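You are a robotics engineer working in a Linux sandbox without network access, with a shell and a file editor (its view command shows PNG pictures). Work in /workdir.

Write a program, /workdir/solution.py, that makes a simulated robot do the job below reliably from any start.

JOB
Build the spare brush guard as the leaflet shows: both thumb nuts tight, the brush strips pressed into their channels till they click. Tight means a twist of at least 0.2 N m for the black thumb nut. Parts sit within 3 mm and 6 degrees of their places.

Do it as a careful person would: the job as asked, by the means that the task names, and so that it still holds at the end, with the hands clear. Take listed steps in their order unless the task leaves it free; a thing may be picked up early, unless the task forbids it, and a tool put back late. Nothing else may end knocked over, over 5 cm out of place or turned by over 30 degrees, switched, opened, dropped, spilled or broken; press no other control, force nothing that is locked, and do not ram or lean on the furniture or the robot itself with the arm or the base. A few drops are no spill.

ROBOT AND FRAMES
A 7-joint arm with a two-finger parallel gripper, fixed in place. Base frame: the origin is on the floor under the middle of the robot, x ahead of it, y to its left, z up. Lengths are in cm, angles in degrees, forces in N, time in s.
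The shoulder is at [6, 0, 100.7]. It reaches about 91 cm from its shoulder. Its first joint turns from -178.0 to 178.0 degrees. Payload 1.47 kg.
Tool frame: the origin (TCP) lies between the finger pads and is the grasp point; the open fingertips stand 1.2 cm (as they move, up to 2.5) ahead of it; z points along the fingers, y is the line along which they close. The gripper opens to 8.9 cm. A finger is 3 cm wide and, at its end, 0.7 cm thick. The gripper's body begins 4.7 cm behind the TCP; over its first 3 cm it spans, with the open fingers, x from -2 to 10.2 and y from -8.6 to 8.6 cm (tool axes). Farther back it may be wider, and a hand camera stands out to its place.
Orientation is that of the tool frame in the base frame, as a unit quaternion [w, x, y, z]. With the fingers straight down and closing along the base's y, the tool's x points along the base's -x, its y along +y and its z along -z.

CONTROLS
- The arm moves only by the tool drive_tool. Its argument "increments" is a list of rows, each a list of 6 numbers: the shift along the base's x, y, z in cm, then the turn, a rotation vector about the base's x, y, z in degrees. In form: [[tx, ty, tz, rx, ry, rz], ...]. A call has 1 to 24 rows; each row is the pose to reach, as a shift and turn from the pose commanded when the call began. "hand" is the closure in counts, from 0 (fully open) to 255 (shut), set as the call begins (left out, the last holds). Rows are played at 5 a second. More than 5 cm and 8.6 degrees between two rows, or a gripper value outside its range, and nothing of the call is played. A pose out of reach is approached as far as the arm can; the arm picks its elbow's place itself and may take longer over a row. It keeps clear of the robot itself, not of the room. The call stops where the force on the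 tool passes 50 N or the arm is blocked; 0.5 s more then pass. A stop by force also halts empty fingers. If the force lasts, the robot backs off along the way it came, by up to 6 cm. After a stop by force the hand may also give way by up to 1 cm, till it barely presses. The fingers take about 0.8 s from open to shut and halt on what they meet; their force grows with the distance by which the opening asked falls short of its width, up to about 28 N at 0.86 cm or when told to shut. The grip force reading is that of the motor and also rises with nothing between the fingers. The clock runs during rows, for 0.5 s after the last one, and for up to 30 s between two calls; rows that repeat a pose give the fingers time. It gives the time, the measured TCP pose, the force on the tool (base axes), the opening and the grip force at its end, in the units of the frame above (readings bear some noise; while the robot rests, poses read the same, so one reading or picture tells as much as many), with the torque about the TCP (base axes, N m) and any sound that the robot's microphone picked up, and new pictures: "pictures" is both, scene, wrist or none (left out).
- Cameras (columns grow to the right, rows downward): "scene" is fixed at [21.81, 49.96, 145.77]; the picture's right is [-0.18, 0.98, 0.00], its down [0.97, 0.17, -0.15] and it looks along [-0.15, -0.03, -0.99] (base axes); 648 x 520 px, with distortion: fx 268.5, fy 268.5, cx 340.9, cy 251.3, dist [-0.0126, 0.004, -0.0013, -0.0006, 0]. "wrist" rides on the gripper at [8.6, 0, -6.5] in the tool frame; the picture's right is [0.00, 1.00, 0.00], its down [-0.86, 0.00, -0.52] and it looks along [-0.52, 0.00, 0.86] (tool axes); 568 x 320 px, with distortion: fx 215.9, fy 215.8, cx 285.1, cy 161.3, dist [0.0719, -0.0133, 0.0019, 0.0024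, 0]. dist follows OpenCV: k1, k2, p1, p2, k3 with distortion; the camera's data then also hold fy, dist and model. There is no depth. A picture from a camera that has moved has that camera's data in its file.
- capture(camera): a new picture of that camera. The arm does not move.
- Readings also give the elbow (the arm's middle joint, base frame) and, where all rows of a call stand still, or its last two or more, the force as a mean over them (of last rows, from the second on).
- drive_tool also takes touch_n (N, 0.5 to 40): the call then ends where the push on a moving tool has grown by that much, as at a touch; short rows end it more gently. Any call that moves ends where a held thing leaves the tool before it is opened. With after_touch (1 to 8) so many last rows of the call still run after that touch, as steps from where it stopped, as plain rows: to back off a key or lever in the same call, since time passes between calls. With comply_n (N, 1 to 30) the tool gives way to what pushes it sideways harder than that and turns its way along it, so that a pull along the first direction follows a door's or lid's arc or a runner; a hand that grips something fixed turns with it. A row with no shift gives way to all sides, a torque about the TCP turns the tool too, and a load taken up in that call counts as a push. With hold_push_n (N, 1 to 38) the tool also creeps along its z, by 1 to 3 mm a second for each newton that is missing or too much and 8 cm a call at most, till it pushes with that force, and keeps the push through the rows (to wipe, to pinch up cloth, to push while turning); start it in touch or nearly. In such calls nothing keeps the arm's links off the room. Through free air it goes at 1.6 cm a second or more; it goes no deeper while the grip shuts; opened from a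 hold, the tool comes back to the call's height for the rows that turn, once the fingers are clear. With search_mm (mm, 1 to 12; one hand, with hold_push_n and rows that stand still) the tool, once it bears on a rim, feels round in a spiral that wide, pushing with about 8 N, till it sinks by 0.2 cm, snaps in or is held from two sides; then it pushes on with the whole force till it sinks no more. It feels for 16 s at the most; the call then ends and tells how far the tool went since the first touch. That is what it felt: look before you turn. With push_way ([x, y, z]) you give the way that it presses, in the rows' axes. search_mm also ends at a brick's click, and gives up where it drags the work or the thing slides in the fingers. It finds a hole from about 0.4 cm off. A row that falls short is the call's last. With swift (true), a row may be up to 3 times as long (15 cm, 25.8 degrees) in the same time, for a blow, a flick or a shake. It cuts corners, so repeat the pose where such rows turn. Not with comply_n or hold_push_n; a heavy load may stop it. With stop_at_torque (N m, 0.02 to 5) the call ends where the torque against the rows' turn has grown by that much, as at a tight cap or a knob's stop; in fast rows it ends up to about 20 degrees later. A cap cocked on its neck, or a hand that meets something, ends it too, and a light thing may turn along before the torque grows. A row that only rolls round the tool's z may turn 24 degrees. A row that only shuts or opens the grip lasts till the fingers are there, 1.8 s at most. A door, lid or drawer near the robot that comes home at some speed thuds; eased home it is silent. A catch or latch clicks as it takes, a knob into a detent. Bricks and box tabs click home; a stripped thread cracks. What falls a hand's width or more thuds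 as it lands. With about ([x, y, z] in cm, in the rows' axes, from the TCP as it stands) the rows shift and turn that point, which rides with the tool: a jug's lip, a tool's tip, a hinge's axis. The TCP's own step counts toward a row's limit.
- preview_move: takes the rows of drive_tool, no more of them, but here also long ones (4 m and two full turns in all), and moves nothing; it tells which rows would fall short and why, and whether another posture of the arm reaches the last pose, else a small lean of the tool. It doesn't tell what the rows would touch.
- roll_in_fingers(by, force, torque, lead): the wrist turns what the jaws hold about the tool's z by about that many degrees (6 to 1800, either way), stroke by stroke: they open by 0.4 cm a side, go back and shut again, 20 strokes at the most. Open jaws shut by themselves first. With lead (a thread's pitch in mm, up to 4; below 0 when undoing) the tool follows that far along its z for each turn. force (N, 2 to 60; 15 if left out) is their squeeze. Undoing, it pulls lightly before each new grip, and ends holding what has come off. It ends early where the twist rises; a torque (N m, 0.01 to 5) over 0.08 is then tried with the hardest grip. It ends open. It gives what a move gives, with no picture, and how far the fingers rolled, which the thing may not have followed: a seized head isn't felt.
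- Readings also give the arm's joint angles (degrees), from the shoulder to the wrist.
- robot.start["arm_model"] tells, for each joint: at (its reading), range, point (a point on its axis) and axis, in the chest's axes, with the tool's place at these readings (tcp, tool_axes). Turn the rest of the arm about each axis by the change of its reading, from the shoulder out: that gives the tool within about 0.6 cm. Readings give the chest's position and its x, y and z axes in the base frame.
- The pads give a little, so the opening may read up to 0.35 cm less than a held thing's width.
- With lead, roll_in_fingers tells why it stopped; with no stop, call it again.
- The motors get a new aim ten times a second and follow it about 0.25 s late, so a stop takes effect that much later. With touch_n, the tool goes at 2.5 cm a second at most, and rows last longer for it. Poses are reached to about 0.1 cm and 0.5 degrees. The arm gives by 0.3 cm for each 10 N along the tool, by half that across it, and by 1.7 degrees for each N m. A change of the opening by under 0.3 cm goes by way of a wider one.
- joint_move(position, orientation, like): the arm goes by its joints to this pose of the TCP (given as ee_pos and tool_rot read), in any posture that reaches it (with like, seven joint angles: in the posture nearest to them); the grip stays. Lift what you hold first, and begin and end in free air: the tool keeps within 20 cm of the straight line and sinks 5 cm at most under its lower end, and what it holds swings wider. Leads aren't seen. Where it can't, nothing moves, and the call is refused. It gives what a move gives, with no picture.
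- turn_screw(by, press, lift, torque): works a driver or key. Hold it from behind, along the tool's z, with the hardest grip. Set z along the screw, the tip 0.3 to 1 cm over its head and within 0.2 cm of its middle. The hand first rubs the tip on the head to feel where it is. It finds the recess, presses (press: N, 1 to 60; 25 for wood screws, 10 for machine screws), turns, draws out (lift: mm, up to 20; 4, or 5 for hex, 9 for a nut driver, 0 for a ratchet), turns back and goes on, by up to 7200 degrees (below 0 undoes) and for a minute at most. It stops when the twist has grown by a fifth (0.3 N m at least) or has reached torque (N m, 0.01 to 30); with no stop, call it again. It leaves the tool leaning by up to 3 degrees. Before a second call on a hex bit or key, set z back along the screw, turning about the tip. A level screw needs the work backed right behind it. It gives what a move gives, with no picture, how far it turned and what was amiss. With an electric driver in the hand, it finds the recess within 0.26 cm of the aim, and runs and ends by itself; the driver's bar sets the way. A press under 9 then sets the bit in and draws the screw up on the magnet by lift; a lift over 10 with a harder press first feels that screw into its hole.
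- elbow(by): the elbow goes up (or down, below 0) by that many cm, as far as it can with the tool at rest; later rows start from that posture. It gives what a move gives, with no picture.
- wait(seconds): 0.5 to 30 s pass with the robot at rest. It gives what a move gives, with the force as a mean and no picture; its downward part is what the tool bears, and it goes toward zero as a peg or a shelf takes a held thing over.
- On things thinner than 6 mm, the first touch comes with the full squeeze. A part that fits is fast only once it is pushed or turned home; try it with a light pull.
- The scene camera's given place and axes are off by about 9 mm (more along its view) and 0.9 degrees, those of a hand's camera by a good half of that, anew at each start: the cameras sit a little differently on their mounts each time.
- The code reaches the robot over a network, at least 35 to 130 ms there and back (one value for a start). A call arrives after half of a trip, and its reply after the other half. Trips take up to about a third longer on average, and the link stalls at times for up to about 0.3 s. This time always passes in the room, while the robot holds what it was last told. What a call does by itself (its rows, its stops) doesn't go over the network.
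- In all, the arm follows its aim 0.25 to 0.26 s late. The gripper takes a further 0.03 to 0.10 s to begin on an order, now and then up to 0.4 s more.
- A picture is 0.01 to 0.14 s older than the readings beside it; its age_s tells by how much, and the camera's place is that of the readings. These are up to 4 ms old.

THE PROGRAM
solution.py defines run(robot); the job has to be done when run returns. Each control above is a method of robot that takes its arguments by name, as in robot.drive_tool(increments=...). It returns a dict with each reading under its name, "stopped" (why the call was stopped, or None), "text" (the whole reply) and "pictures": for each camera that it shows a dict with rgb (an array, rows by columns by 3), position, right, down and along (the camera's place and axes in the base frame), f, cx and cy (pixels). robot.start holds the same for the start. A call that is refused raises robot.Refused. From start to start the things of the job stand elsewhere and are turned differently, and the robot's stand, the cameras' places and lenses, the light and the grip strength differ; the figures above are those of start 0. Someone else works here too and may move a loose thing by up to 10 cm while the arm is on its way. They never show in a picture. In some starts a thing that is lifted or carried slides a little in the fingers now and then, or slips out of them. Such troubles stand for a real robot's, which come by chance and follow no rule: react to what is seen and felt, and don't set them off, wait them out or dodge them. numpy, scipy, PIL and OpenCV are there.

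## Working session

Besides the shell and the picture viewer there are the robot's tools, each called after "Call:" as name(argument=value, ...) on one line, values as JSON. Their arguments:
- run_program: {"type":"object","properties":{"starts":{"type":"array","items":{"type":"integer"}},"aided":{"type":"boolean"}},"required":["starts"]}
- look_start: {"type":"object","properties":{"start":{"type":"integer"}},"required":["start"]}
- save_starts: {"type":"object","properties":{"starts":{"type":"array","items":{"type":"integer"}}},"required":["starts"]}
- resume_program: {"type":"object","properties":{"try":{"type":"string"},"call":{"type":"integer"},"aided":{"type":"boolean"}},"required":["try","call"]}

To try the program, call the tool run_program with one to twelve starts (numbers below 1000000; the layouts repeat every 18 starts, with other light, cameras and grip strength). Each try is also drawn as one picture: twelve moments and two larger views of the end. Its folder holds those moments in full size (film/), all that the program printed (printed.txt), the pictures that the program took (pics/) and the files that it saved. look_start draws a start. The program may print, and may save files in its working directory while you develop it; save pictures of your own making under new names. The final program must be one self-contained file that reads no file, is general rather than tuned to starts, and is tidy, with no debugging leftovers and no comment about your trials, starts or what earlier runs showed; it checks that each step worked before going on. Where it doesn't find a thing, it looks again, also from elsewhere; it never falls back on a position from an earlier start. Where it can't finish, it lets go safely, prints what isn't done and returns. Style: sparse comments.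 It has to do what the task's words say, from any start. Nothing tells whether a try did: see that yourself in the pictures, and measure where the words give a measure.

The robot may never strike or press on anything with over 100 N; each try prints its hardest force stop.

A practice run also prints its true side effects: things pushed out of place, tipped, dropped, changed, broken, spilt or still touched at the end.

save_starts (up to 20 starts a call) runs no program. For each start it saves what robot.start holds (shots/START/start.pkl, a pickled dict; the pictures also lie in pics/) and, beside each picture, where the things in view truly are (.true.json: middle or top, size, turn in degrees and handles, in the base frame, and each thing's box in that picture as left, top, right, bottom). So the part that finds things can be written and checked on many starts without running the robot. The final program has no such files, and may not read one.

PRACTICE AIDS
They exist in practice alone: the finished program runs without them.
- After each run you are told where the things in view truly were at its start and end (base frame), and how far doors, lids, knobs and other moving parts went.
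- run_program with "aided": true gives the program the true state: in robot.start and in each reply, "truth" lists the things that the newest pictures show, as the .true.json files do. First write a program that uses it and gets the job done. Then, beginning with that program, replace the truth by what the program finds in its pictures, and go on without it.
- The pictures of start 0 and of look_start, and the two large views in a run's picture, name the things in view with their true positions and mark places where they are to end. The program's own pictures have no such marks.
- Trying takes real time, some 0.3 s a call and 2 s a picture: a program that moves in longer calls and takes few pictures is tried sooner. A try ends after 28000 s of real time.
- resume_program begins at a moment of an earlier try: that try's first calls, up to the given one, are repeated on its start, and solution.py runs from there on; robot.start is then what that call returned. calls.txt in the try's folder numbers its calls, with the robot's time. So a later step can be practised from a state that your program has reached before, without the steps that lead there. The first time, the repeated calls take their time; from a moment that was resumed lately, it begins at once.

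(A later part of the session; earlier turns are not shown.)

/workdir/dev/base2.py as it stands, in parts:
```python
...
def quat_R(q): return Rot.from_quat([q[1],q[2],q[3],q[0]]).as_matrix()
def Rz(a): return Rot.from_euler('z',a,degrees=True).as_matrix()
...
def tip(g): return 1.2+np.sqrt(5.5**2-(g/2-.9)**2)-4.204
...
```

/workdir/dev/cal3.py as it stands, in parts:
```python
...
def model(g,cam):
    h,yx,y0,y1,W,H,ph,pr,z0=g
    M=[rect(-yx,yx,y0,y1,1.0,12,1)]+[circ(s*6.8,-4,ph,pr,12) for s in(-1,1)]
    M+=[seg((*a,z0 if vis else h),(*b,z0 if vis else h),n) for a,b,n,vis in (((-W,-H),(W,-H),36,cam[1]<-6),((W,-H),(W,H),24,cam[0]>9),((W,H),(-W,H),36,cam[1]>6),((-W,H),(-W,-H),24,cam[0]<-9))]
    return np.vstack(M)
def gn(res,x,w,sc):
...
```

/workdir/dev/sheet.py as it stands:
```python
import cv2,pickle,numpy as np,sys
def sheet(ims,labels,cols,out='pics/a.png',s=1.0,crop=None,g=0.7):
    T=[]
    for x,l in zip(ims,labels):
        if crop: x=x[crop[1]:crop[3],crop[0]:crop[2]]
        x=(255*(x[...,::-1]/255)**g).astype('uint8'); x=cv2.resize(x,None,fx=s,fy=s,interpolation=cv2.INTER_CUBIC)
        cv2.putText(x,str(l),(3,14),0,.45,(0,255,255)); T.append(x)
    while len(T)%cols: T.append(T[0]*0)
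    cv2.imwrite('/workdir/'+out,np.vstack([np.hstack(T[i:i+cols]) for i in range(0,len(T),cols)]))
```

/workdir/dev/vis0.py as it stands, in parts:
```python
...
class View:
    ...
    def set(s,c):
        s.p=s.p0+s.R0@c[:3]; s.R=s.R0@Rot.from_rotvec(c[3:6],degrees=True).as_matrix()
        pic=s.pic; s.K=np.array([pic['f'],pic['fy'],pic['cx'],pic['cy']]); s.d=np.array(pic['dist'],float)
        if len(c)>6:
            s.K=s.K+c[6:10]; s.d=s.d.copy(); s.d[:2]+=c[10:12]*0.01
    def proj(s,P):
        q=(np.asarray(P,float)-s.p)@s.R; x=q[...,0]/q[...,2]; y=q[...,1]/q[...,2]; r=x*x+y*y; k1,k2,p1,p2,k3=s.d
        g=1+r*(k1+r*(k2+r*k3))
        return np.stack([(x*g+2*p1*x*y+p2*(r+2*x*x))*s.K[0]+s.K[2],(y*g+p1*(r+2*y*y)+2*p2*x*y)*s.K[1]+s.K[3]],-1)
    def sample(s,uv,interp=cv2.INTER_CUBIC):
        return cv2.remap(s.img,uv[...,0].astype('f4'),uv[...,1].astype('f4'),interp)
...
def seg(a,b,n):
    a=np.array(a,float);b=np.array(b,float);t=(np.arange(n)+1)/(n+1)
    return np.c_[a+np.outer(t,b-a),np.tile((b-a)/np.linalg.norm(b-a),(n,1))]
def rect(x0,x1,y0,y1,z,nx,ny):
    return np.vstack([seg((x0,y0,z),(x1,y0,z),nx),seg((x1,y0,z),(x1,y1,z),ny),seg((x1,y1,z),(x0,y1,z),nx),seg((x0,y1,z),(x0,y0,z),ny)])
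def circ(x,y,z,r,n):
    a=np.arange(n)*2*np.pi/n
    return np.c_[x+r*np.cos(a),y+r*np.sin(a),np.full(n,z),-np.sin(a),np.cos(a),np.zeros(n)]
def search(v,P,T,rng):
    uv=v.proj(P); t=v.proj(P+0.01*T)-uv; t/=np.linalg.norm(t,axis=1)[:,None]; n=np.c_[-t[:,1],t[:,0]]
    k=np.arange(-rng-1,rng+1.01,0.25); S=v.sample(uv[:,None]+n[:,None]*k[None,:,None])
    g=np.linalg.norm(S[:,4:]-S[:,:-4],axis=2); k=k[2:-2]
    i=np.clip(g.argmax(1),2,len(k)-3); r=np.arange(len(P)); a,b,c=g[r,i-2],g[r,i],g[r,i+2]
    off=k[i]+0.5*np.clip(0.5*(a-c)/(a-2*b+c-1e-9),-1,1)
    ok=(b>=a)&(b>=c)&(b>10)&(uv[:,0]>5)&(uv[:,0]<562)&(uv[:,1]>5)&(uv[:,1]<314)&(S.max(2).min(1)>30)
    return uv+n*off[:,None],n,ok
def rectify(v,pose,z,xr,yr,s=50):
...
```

View /workdir/pics/a.png

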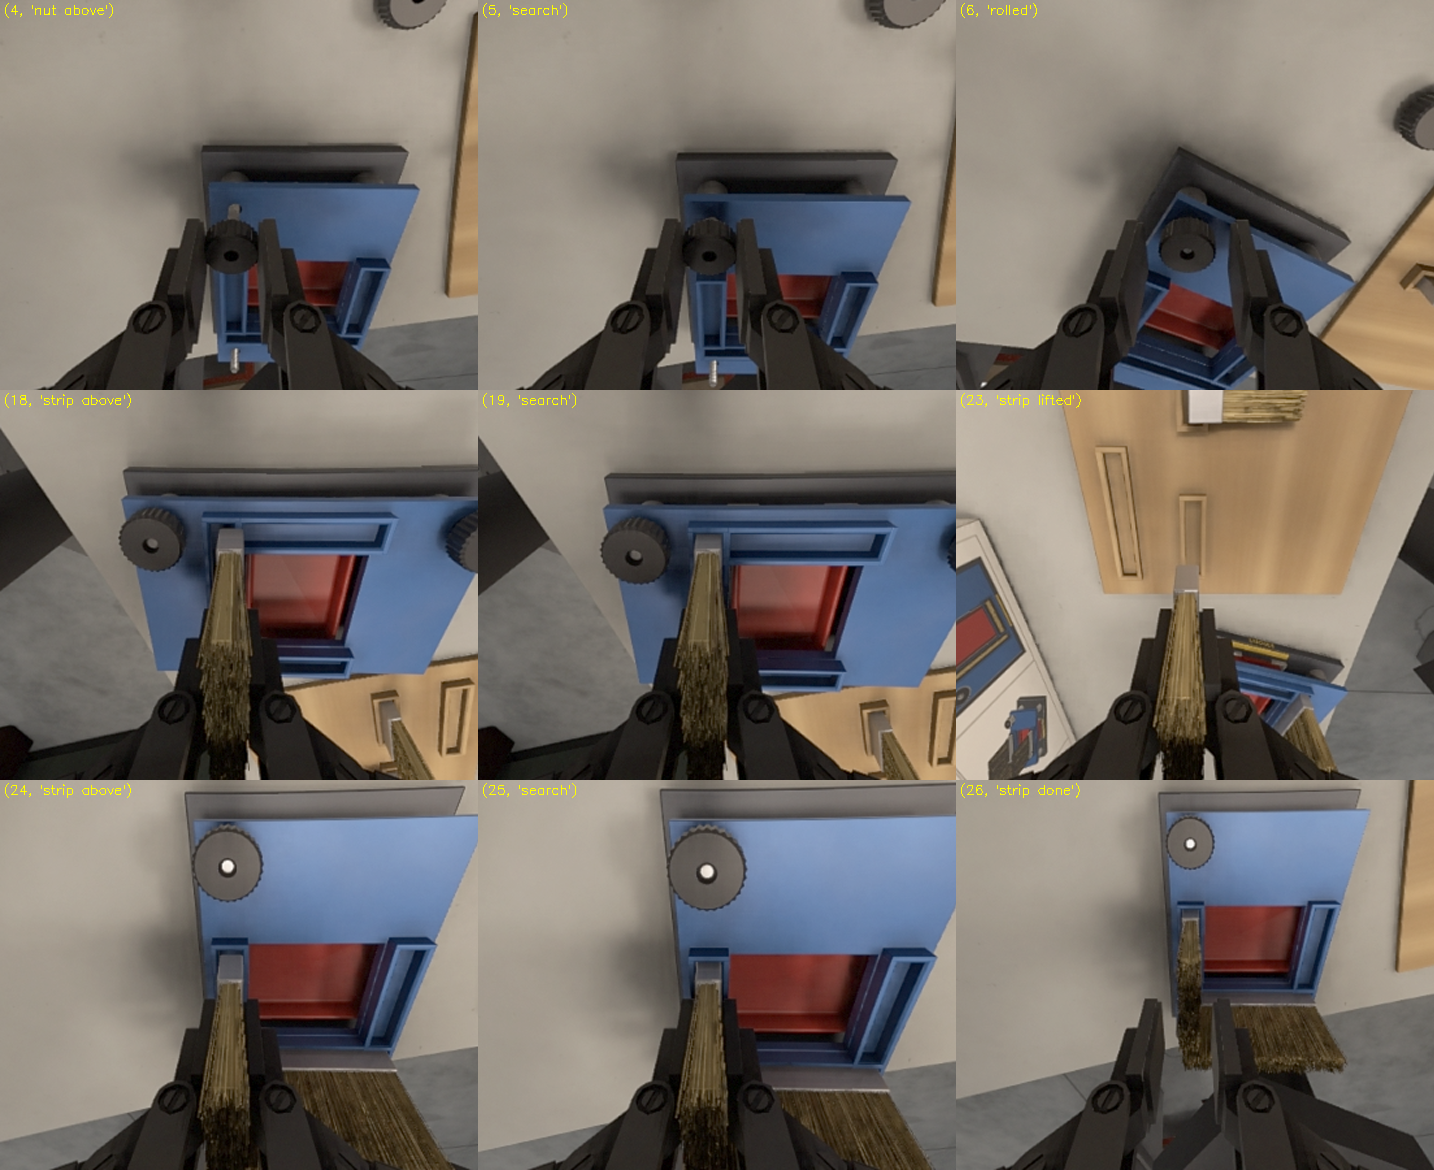

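```bash
cd /workdir; for r in 006 009 010; do stat -c '%y %n' runs/${r}_start1/solution.py runs/${r}_start1/film.png runs/${r}_start1/obs.pkl; done; stat -c '%y %n' solution.py dev/base2.py dev/sheet.py; cd dev; cat > cal4.py <<'E'
from vis0 import *
exec(open('cal3.py').read().split('def gn')[1].join(['def gn','']).split('P0=')[0])
np.set_printoptions(precision=3,suppress=True,linewidth=170)
L=pickle.load(open('../runs/004_start1/obs.pkl','rb')); L6=pickle.load(open('../runs/006_start1/obs.pkl','rb'))[1::3]; L9=pickle.load(open('../runs/009_start1/obs.pkl','rb'))
W=lambda L:[View(o['pictures']['wrist']) for o in L]
def fit(V,model,x,w,names,rngs=(5,3,2,2,1.5)):
    for rng in rngs:
        obs=[]
        for v in V:
            v.set(x[-6:]); R=Rz(x[3]); cam=(v.p-x[:3])@R; M=model(x[4:-6],cam)
            obs.append((v,cam,*search(v,M[:,:3]@R.T+x[:3],M[:,3:]@R.T,rng)))
        def one(x,ob):
            v,cam,q,n,ok=ob; v.set(x[-6:]); return ((v.proj(model(x[4:-6],cam)[:,:3]@Rz(x[3]).T+x[:3])-q)*n).sum(1)[ok]
        res=lambda x:np.concatenate([one(x,ob) for ob in obs])
        ww=w.copy()
        if rng>3: ww[4:-6]=300
        x=gn(res,x,ww,rng/6)
    print(x[:4],dict(zip(names.split(),np.round(x[4:-6],3).tolist())),x[-6:],1.48*np.median(abs(res(x)))); return x
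def outline(W,H,z0,h,cam,a,b): return [seg((*p,z0 if vis else h),(*q,z0 if vis else h),n) for p,q,n,vis in (((-W,-H),(W,-H),36,cam[1]<-b),((W,-H),(W,H),24,cam[0]>a),((W,H),(-W,H),36,cam[1]>b),((-W,H),(-W,-H),24,cam[0]<-a))]
def plate(g,cam):
    h,yx,y0,y1,W,H,ph,pr,z0=g
    return np.vstack([rect(-yx,yx,y0,y1,1.21,12,1)]+[circ(s*6.8,-4,ph,pr,12) for s in(-1,1)]+outline(W,H,z0,h,cam,9,6))
x=fit(W(L[:9]+L6),plate,np.r_[37.73,35.13,74,28.1, 1.2,3,-5.8,-5.2,9,6,2.6,.24,.2,.35,-.1,-.85,-.3,.3,0],np.r_[.1,.1,.1,.1,np.ones(9),np.full(6,.1)],'h yx y0 y1 W H ph pr z0')
cal=x[-6:]; np.save('cal4.npy',cal); PP=x[:4]
def carrier(g,cam):
    h,W,H,hx,hy,hr,wx,zt,a0,a1,a2,a3,b0,b1,b2,b3,b4,b5=g
    M=[circ(s*hx,hy,h,hr,16) for s in(-1,1)]+outline(W,H,0,h,cam,8.2,5.4)+[seg((wx,-2.5,h if cam[0]>3 else 0),(wx,2.5,h if cam[0]>3 else 0),10)]
    for s in (-1,1):
        for y,o,y0 in ((a0,-1,3.25),(a1,1,3.5),(a2,-1,4.6),(a3,1,4.85)):
            if (cam[1]-s*y0)*s*o>3: M.append(seg((-2.6,s*y,zt),(2.6,s*y,zt),12))
    for x,o,x0 in ((b0,-1,-4.7),(b1,1,-4.4),(b2,-1,-3.3),(b3,1,-3)):
        if (cam[0]-x0)*o>3: M.append(seg((x,-3,zt),(x,3,zt),12))
    for x,o in ((b4,-1),(b5,1)):
        if (cam[0]-3.2)*o>2: M+=[seg((x,s*3.6,zt),(x,s*4.5,zt),3) for s in(-1,1)]
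    return np.vstack(M)
V=W(L[9:14]+L9[26:27])
x=fit(V,carrier,np.r_[31.96,58.23,74,-42.55,.5,8.2,5.4,6.8,4,.37,3,1.4,3.25,3.5,4.6,4.85,-4.7,-4.4,-3.3,-3.0,3.0,3.3,cal],np.r_[.1,.1,1e4,.1,np.ones(7),1e3,np.ones(10),np.full(6,1e4)],'h W H hx hy hr wx zt a0 a1 a2 a3 b0 b1 b2 b3 b4 b5',(3.1,2,1.5,1.5,1.25))
A=[rectify(V[i],x[:4],1.4,(-5.5,4.5),(-5.5,5.5),50) for i in (1,5)]
S=pickle.load(open('../shots/1/start.pkl','rb'))
A+=[cv2.resize((255*(L[i]['pictures']['scene']['rgb'][...,::-1][130:350,380:560]/255)**.5).astype('uint8'),(450,550),interpolation=2) for i in (29,31)]
cv2.imwrite('../pics/a.png',np.hstack(A))
E
python3 cal4.py
```

```text
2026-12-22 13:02:46.245082231 +0000 runs/006_start1/solution.py
1970-01-01 00:00:00.000000000 +0000 runs/006_start1/film.png
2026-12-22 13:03:42.192061269 +0000 runs/006_start1/obs.pkl
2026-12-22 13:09:03.750095937 +0000 runs/009_start1/solution.py
1970-01-01 00:00:00.000000000 +0000 runs/009_start1/film.png
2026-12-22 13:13:16.964088747 +0000 runs/009_start1/obs.pkl
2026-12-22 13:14:35.881483560 +0000 runs/010_start1/solution.py
1970-01-01 00:00:00.000000000 +0000 runs/010_start1/film.png
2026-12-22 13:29:59.232136661 +0000 runs/010_start1/obs.pkl
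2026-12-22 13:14:22.877255623 +0000 solution.py
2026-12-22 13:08:54.666993222 +0000 dev/base2.py
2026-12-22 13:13:51.273996110 +0000 dev/sheet.py
[37.728 35.129 73.971 27.978] {'h': 1.129, 'yx': 3.008, 'y0': -5.803, 'y1': -5.191, 'W': 8.992, 'H': 5.998, 'ph': 2.537, 'pr': 0.235, 'z0': 0.321} [ 0.369 -0.009 -0.851 -0.221  0.289 -0.01 ] 0.22073507350190025
[ 31.975  58.214  74.    -42.655] {'h': 0.578, 'W': 8.17, 'H': 5.385, 'hx': 6.771, 'hy': 3.949, 'hr': 0.326, 'wx': 3.051, 'zt': 1.398, 'a0': 3.24, 'a1': 3.604, 'a2': 4.53, 'a3': 4.956, 'b0': -4.782, 'b1': -4.446, 'b2': -3.312, 'b3': -3.075, 'b4': 3.117, 'b5': 3.334} [ 0.369 -0.009 -0.851 -0.221  0.289 -0.01 ] 0.3281430848378248
```

View /workdir/pics/a.png

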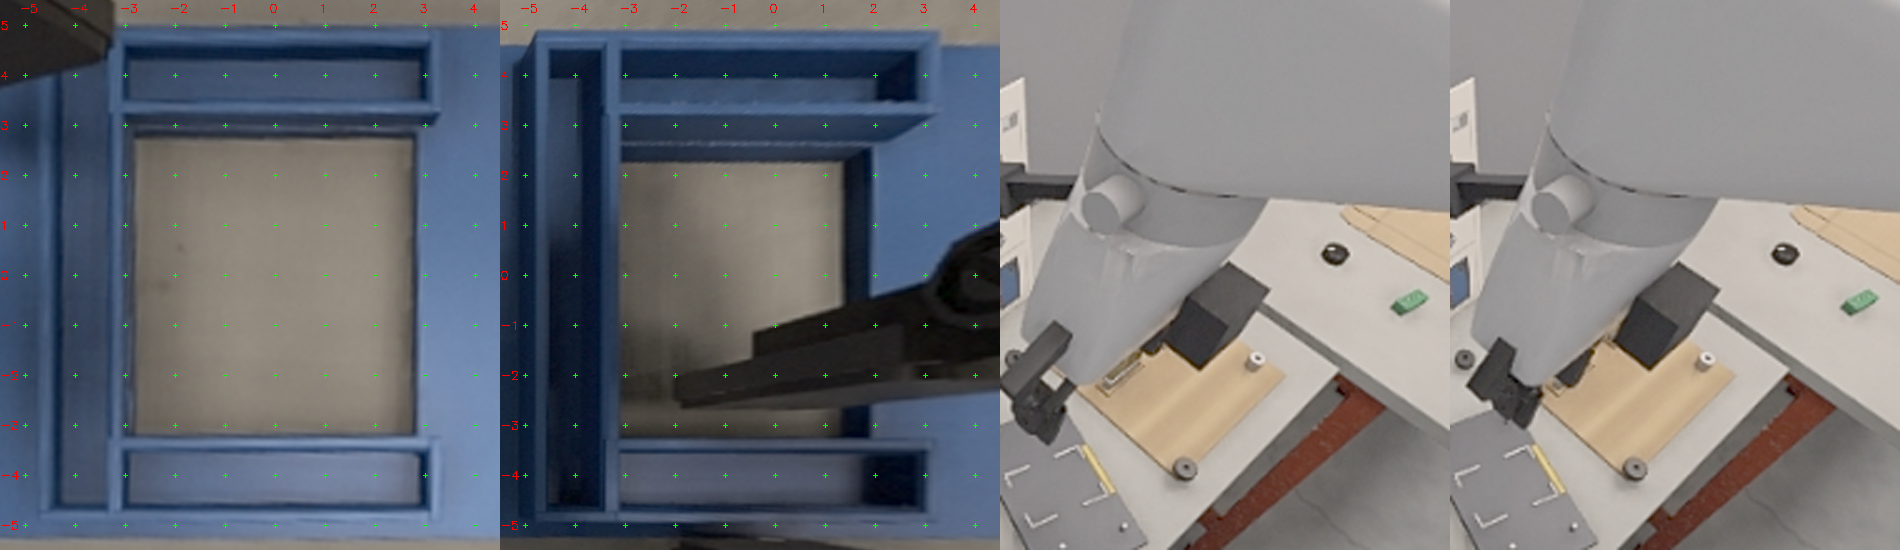

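```bash
cd /workdir/dev; cat > t2.py <<'E'
from vis0 import *
from base2 import quat_R,tip
import json,glob,itertools
def boxes(gap):
    h=gap/2;t=tip(gap); B=[]
    for s in(-1,1):
        for x,y0,y1,z0,z1 in((1.5,h,h+.75,t-2,t),(1.5,h,h+1.3,t-3.8,t-2),(1.5,h,h+2.6,t-5.2,t-3.8),(1.5,h,6.2+.27*gap,-10,t-5.2)):
            B.append((-x,x,s*y0,s*y1,z0,z1))
    return B+[(-2,2,-4.5,4.5,-7.7,-4.7),(-4,4,-5.2,5.2,-16,-7.7),(7.2,11.2,-2.2,2.2,-9.5,-5.2),(-9,-5,-2.2,2.2,-14,-9)]
L=pickle.load(open('../runs/004_start1/obs.pkl','rb'));L9=pickle.load(open('../runs/009_start1/obs.pkl','rb'))
O=[pickle.load(open(f'../shots/{i}/start.pkl','rb')) for i in (6,9,4,2,3,11,7,12,13)]+[L[33]]
T=[]
for o in O:
    v=View(o['pictures']['scene']); R=quat_R(o['tool_rot']); p=np.array(o['ee_pos']); c=v.proj(p+R@[0,0,-8]); r=15*v.K[0]/((p+R@[0,0,-8]-v.p)@v.R[:,2]); s=190/r
    im=cv2.warpAffine((255*(v.rgb[...,::-1]/255)**.5).astype('uint8'),np.array([[s,0,190-s*c[0]],[0,s,190-s*c[1]]]),(380,380),flags=2)
    for b in boxes(o['finger_gap']):
        C=np.array(list(itertools.product(b[0:2],b[2:4],b[4:6]))); u=((v.proj(C@R.T+p)-c)*s+190).astype(int)
        for i in range(8):
            for k in(1,2,4):
                if i&k: cv2.line(im,tuple(u[i].tolist()),tuple(u[i-k].tolist()),(0,255,0),1)
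    T.append(im)
cv2.imwrite('../pics/a.png',np.vstack([np.hstack(T[:5]),np.hstack(T[5:])]))
cal=np.load('cal4.npy'); V=[]
for f in sorted(glob.glob('../runs/003_start1/pics/*wrist.json')):
    d=json.load(open(f)); d['rgb']=cv2.imread(f[:-4]+'png')[...,::-1]; v=View(d); v.set(cal); V.append(v)
V+=[View(L[i]['pictures']['wrist']) for i in(7,19,11)]
for v in V: v.set(cal)
def rec(v,x,s=8):
    a,b=np.meshgrid(np.arange(-24,24,1/s),np.arange(33,-3,-1/s)); l=np.radians(x[2])
    P=np.stack([a,x[0]+b*np.sin(l),b*np.cos(l)],-1)@Rz(x[1]).T+[54.3,55.7,74]; return v.sample(v.proj(P),1)
def cost(x):
    I=[rec(v,x,5)[15:-15,15:-15].mean(2) for v in V[1:11]]; M=[cv2.erode((cv2.medianBlur(i.astype('uint8'),15)>45).astype('uint8'),np.ones((9,9)))>0 for i in I]
    H=[cv2.GaussianBlur(i,(0,0),1)-cv2.GaussianBlur(i,(0,0),4) for i in I]
    return -sum((H[i]*H[j])[M[i]&M[j]].sum() for i in range(9) for j in range(i))/1e6
from scipy.optimize import minimize
b=min(([y,-44,l] for y in(-6.5,-6,-5.5,-5) for l in(8,10,12,14,16)),key=cost)
r=minimize(cost,b,method='Nelder-Mead',options=dict(maxfev=100,initial_simplex=b+np.vstack([np.zeros(3),np.diag([.2,.5,1])]))); print(b,r.x)
cv2.imwrite('../pics/b.png',np.hstack([rec(V[i],r.x,15)[...,::-1] for i in(1,11)]))
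E
python3 t2.py
```

```text
[-6, -44, 14] [ -6.08 -43.44  14.75][ WARN:0@5.027] global loadsave.cpp:1063 imwrite_ Unsupported depth image for selected encoder is fallbacked to CV_8U.
```

View /workdir/pics/a.png

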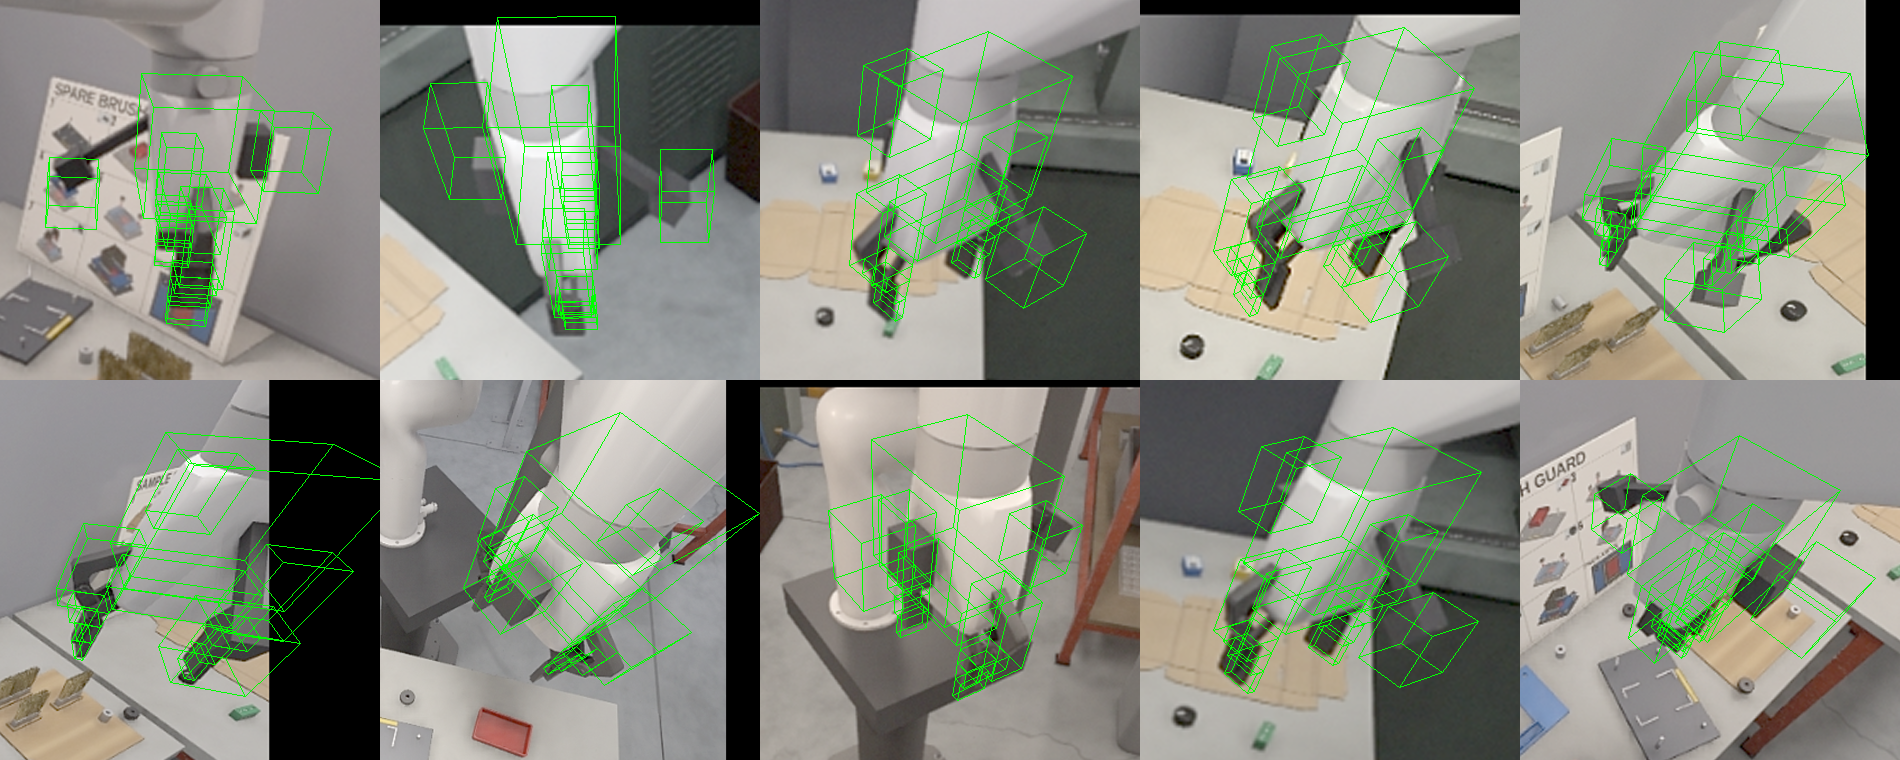

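View /workdir/pics/b.png

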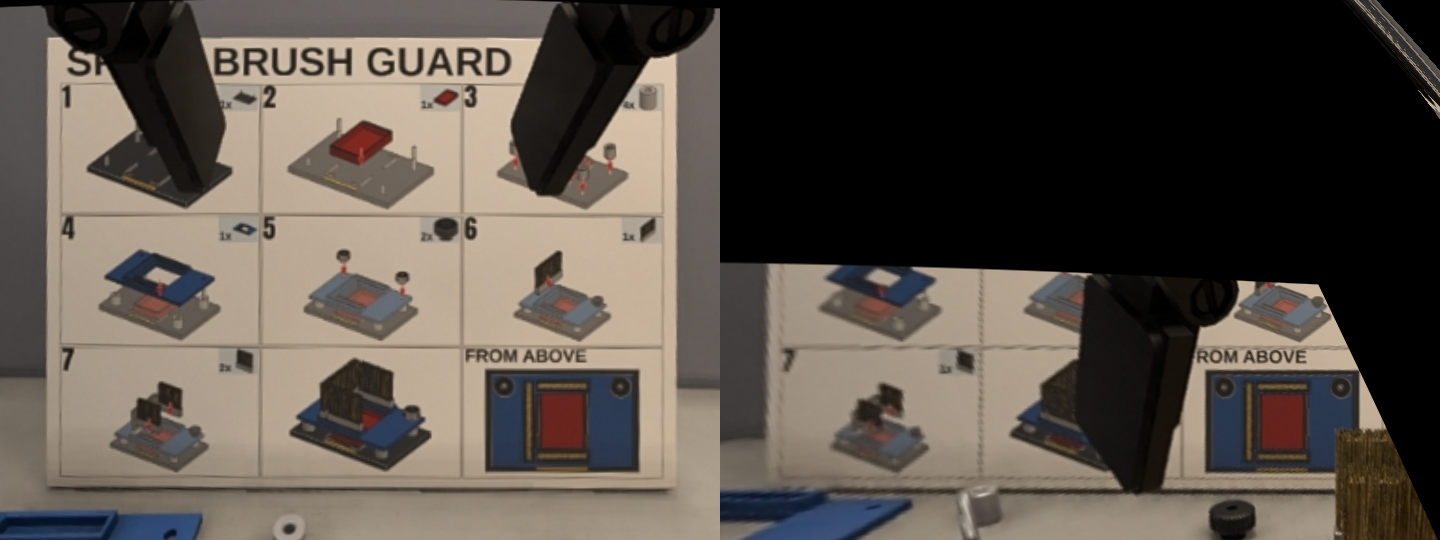

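```bash
cd /workdir; ls; ls dev runs; cat dev/base.py; cat dev/base2.py
```

```text
dev
ov.py
pics
runs
shots
solution.py
start0
dev:
base.py
base2.py
cal.npy
cal0.py
cal1.py
cal2.npy
cal2.py
cal3.py
cal4.npy
cal4.py
sheet.py
t1.py
t2.py
vis0.py

runs:
002_start1
003_start1
004_start1
005_start1
006_start1
007_start1
008_start1
009_start1
010_start1
import numpy as np, cv2, pickle
from scipy.spatial.transform import Rotation as Rot

def quat_R(q): return Rot.from_quat([q[1],q[2],q[3],q[0]]).as_matrix()
def down(yaw, lean=0.0):
    """tool x along heading yaw; lean>0 tips tool z toward -x (the way the camera looks)"""
    a=np.radians(yaw); x=np.array([np.cos(a),np.sin(a),0]); z=np.array([0,0,-1.]); y=np.cross(z,x)
    return np.c_[x,y,z]@Rot.from_euler('y',-lean,degrees=True).as_matrix()
CAM=np.array([8.6,0,-6.5]); ALONG=np.array([-0.5165,0,0.8563])
class Arm:
    def __init__(s,robot):
        s.r=robot; s.take(robot.start)
    def take(s,o):
        s.o=o; s.p=np.array(o['ee_pos'],float); s.R=quat_R(o['tool_rot']); return o
    def go(s,p=None,R=None,step=4.5,turn=8.0,hold=0,**kw):
        p=s.p if p is None else np.array(p,float); R=s.R if R is None else R
        pics=kw.pop('pictures',None)
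        while True:
            d=p-s.p; w=Rot.from_matrix(R@s.R.T).as_rotvec(degrees=True)
            n=max(1,int(np.ceil(max(np.linalg.norm(d)/step,np.linalg.norm(w)/turn))))
            rows=[list(np.r_[d,w]*min(1,(i+1)/n)) for i in range(min(n+hold,24))]
            k=dict(kw)
            if n<=24 and pics: k['pictures']=pics
            o=s.take(s.r.drive_tool(increments=[[float(v) for v in r] for r in rows],**k))
            if n<=24 or o['stopped']: return o
    def look(s,target,dist,R,**kw):
        return s.go(np.array(target)-R@(CAM+ALONG*dist),R,hold=1,pictures='wrist',**kw)
import numpy as np, cv2, pickle
from scipy.spatial.transform import Rotation as Rot
np.set_printoptions(precision=2,suppress=True,linewidth=150)
def quat_R(q): return Rot.from_quat([q[1],q[2],q[3],q[0]]).as_matrix()
def Rz(a): return Rot.from_euler('z',a,degrees=True).as_matrix()
def down(yaw, lean=0.0):
    a=np.radians(yaw); x=np.array([np.cos(a),np.sin(a),0]); z=np.array([0,0,-1.]); y=np.cross(z,x)
    return np.c_[x,y,z]@Rot.from_euler('y',-lean,degrees=True).as_matrix()
CAM=np.array([8.6,0,-6.5]); ALONG=np.array([-0.5165,0,0.8563])
def tip(g): return 1.2+np.sqrt(5.5**2-(g/2-.9)**2)-4.204
def cnt(g): return int(np.clip(round(255*(1-g/8.89)),0,255))
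SKIP=('time','ee_pos','tool_rot','ft_force','moment','finger_gap','gripper_force','joint angles','elbow','joints allow','chest','stops so far')
class Arm:
    def __init__(s,robot):
        s.r=robot; s.L=[]; s.n=0; s.take(robot.start,'start'); s.cp,s.cR=s.p,s.R
    def take(s,o,tag=''):
        s.o=o; s.p=np.array(o['ee_pos'],float); s.R=quat_R(o['tool_rot'])
        if tag: print(s.n,tag,o['time'],s.p,Rot.from_matrix(s.R@down(0).T).as_euler('xyz',degrees=True),'F',o['ft_force'],o['moment'],'g',o['finger_gap'],o['gripper_force'],'|'.join(l.replace('the force on the tool changed by as much as was asked','TOUCH').split('; the commanded')[0] for l in o['text'].split('\n') if not l.startswith(SKIP)))
        s.n+=1
        if o['pictures']: o['tag']=tag; s.L.append(o)
        return o
    def go(s,p=None,R=None,step=4.5,turn=8.0,hold=0,tag='',**kw):
        p=s.cp if p is None else np.array(p,float); R=s.cR if R is None else R
        pics=kw.pop('pictures',None)
        while True:
            d=p-s.cp; w=Rot.from_matrix(R@s.cR.T).as_rotvec(degrees=True)
            n=max(1,int(np.ceil(max(np.linalg.norm(d)/step,np.linalg.norm(w)/turn))))
            rows=[np.r_[d,w]*min(1,(i+1)/n) for i in range(min(n+hold,24))]
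            k=dict(kw)
            if n<=24 and pics: k['pictures']=pics
            o=s.take(s.r.drive_tool(increments=[[float(v) for v in r] for r in rows],**k),tag)
            s.cp=s.cp+rows[-1][:3]; s.cR=Rot.from_rotvec(rows[-1][3:],degrees=True).as_matrix()@s.cR
            if o['stopped'] or 'hold_push_n' in kw:
                if not tag: print('STOP',o['stopped'])
                s.cp=s.p.copy()
            if n<=24 or o['stopped']: return o
    def fine(s,p,R=None,tag='',**kw):
        R=s.cR if R is None else R
        s.go(p+[0,0,.3],R,step=2); s.go(p,R,step=.1); E=[]
        for i in range(12):
            e=p-s.p; E.append(int(100*np.linalg.norm(e[:2])))
            if np.linalg.norm(e[:2])<.025+.002*i: break
            s.go(s.cp+e*[.6,.6,0])
        print('   fine',E)
        if tag: s.go(tag=tag,**kw)
    def travel(s,p,yaw,**kw):
        h=np.degrees(np.arctan2(s.cR[1,0],s.cR[0,0])); rad=np.degrees(np.arctan2(s.cp[1],s.cp[0]-6)); h=rad+(h-rad+180)%360-180
        if abs(h-yaw)>150: s.go((s.cp+p)/2,down((h+yaw)/2))
        s.go(p,down(yaw),hold=1,**kw)
        j=s.o['joint angles']
        if abs(j[2])>15:
            rad=np.degrees(np.arctan2(p[1],p[0]-6))
            s.take(s.r.joint_move(position=[float(v) for v in p],orientation=Rot.from_matrix(down(yaw)).as_quat()[[3,0,1,2]].tolist(),like=[rad,j[1],0,j[3],0,j[5],rad-yaw])); print('   jm',j,s.o['joint angles'])
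    def look(s,target,dist,R,**kw):
        return s.go(np.array(target)-R@(CAM+ALONG*dist),R,hold=3,pictures='wrist',**kw)
    def up(s,z,**kw): return s.go([s.cp[0],s.cp[1],z],step=2,**kw)
    def pick(s,xy,ztip,w,yaw,zs,tag,m=1.6):
        s.travel([*xy,zs],yaw,hand=cnt(w+m))
        s.fine(np.array([*xy,ztip+tip(w)]),tag=tag+' at',pictures='wrist')
        s.go(hand=255,tag=tag+' shut',pictures='wrist'); s.up(zs,tag=tag+' lifted',pictures='wrist',hold=2)
def T(robot,name): return [t for t in robot.start['truth'] if t['name']==name]
```

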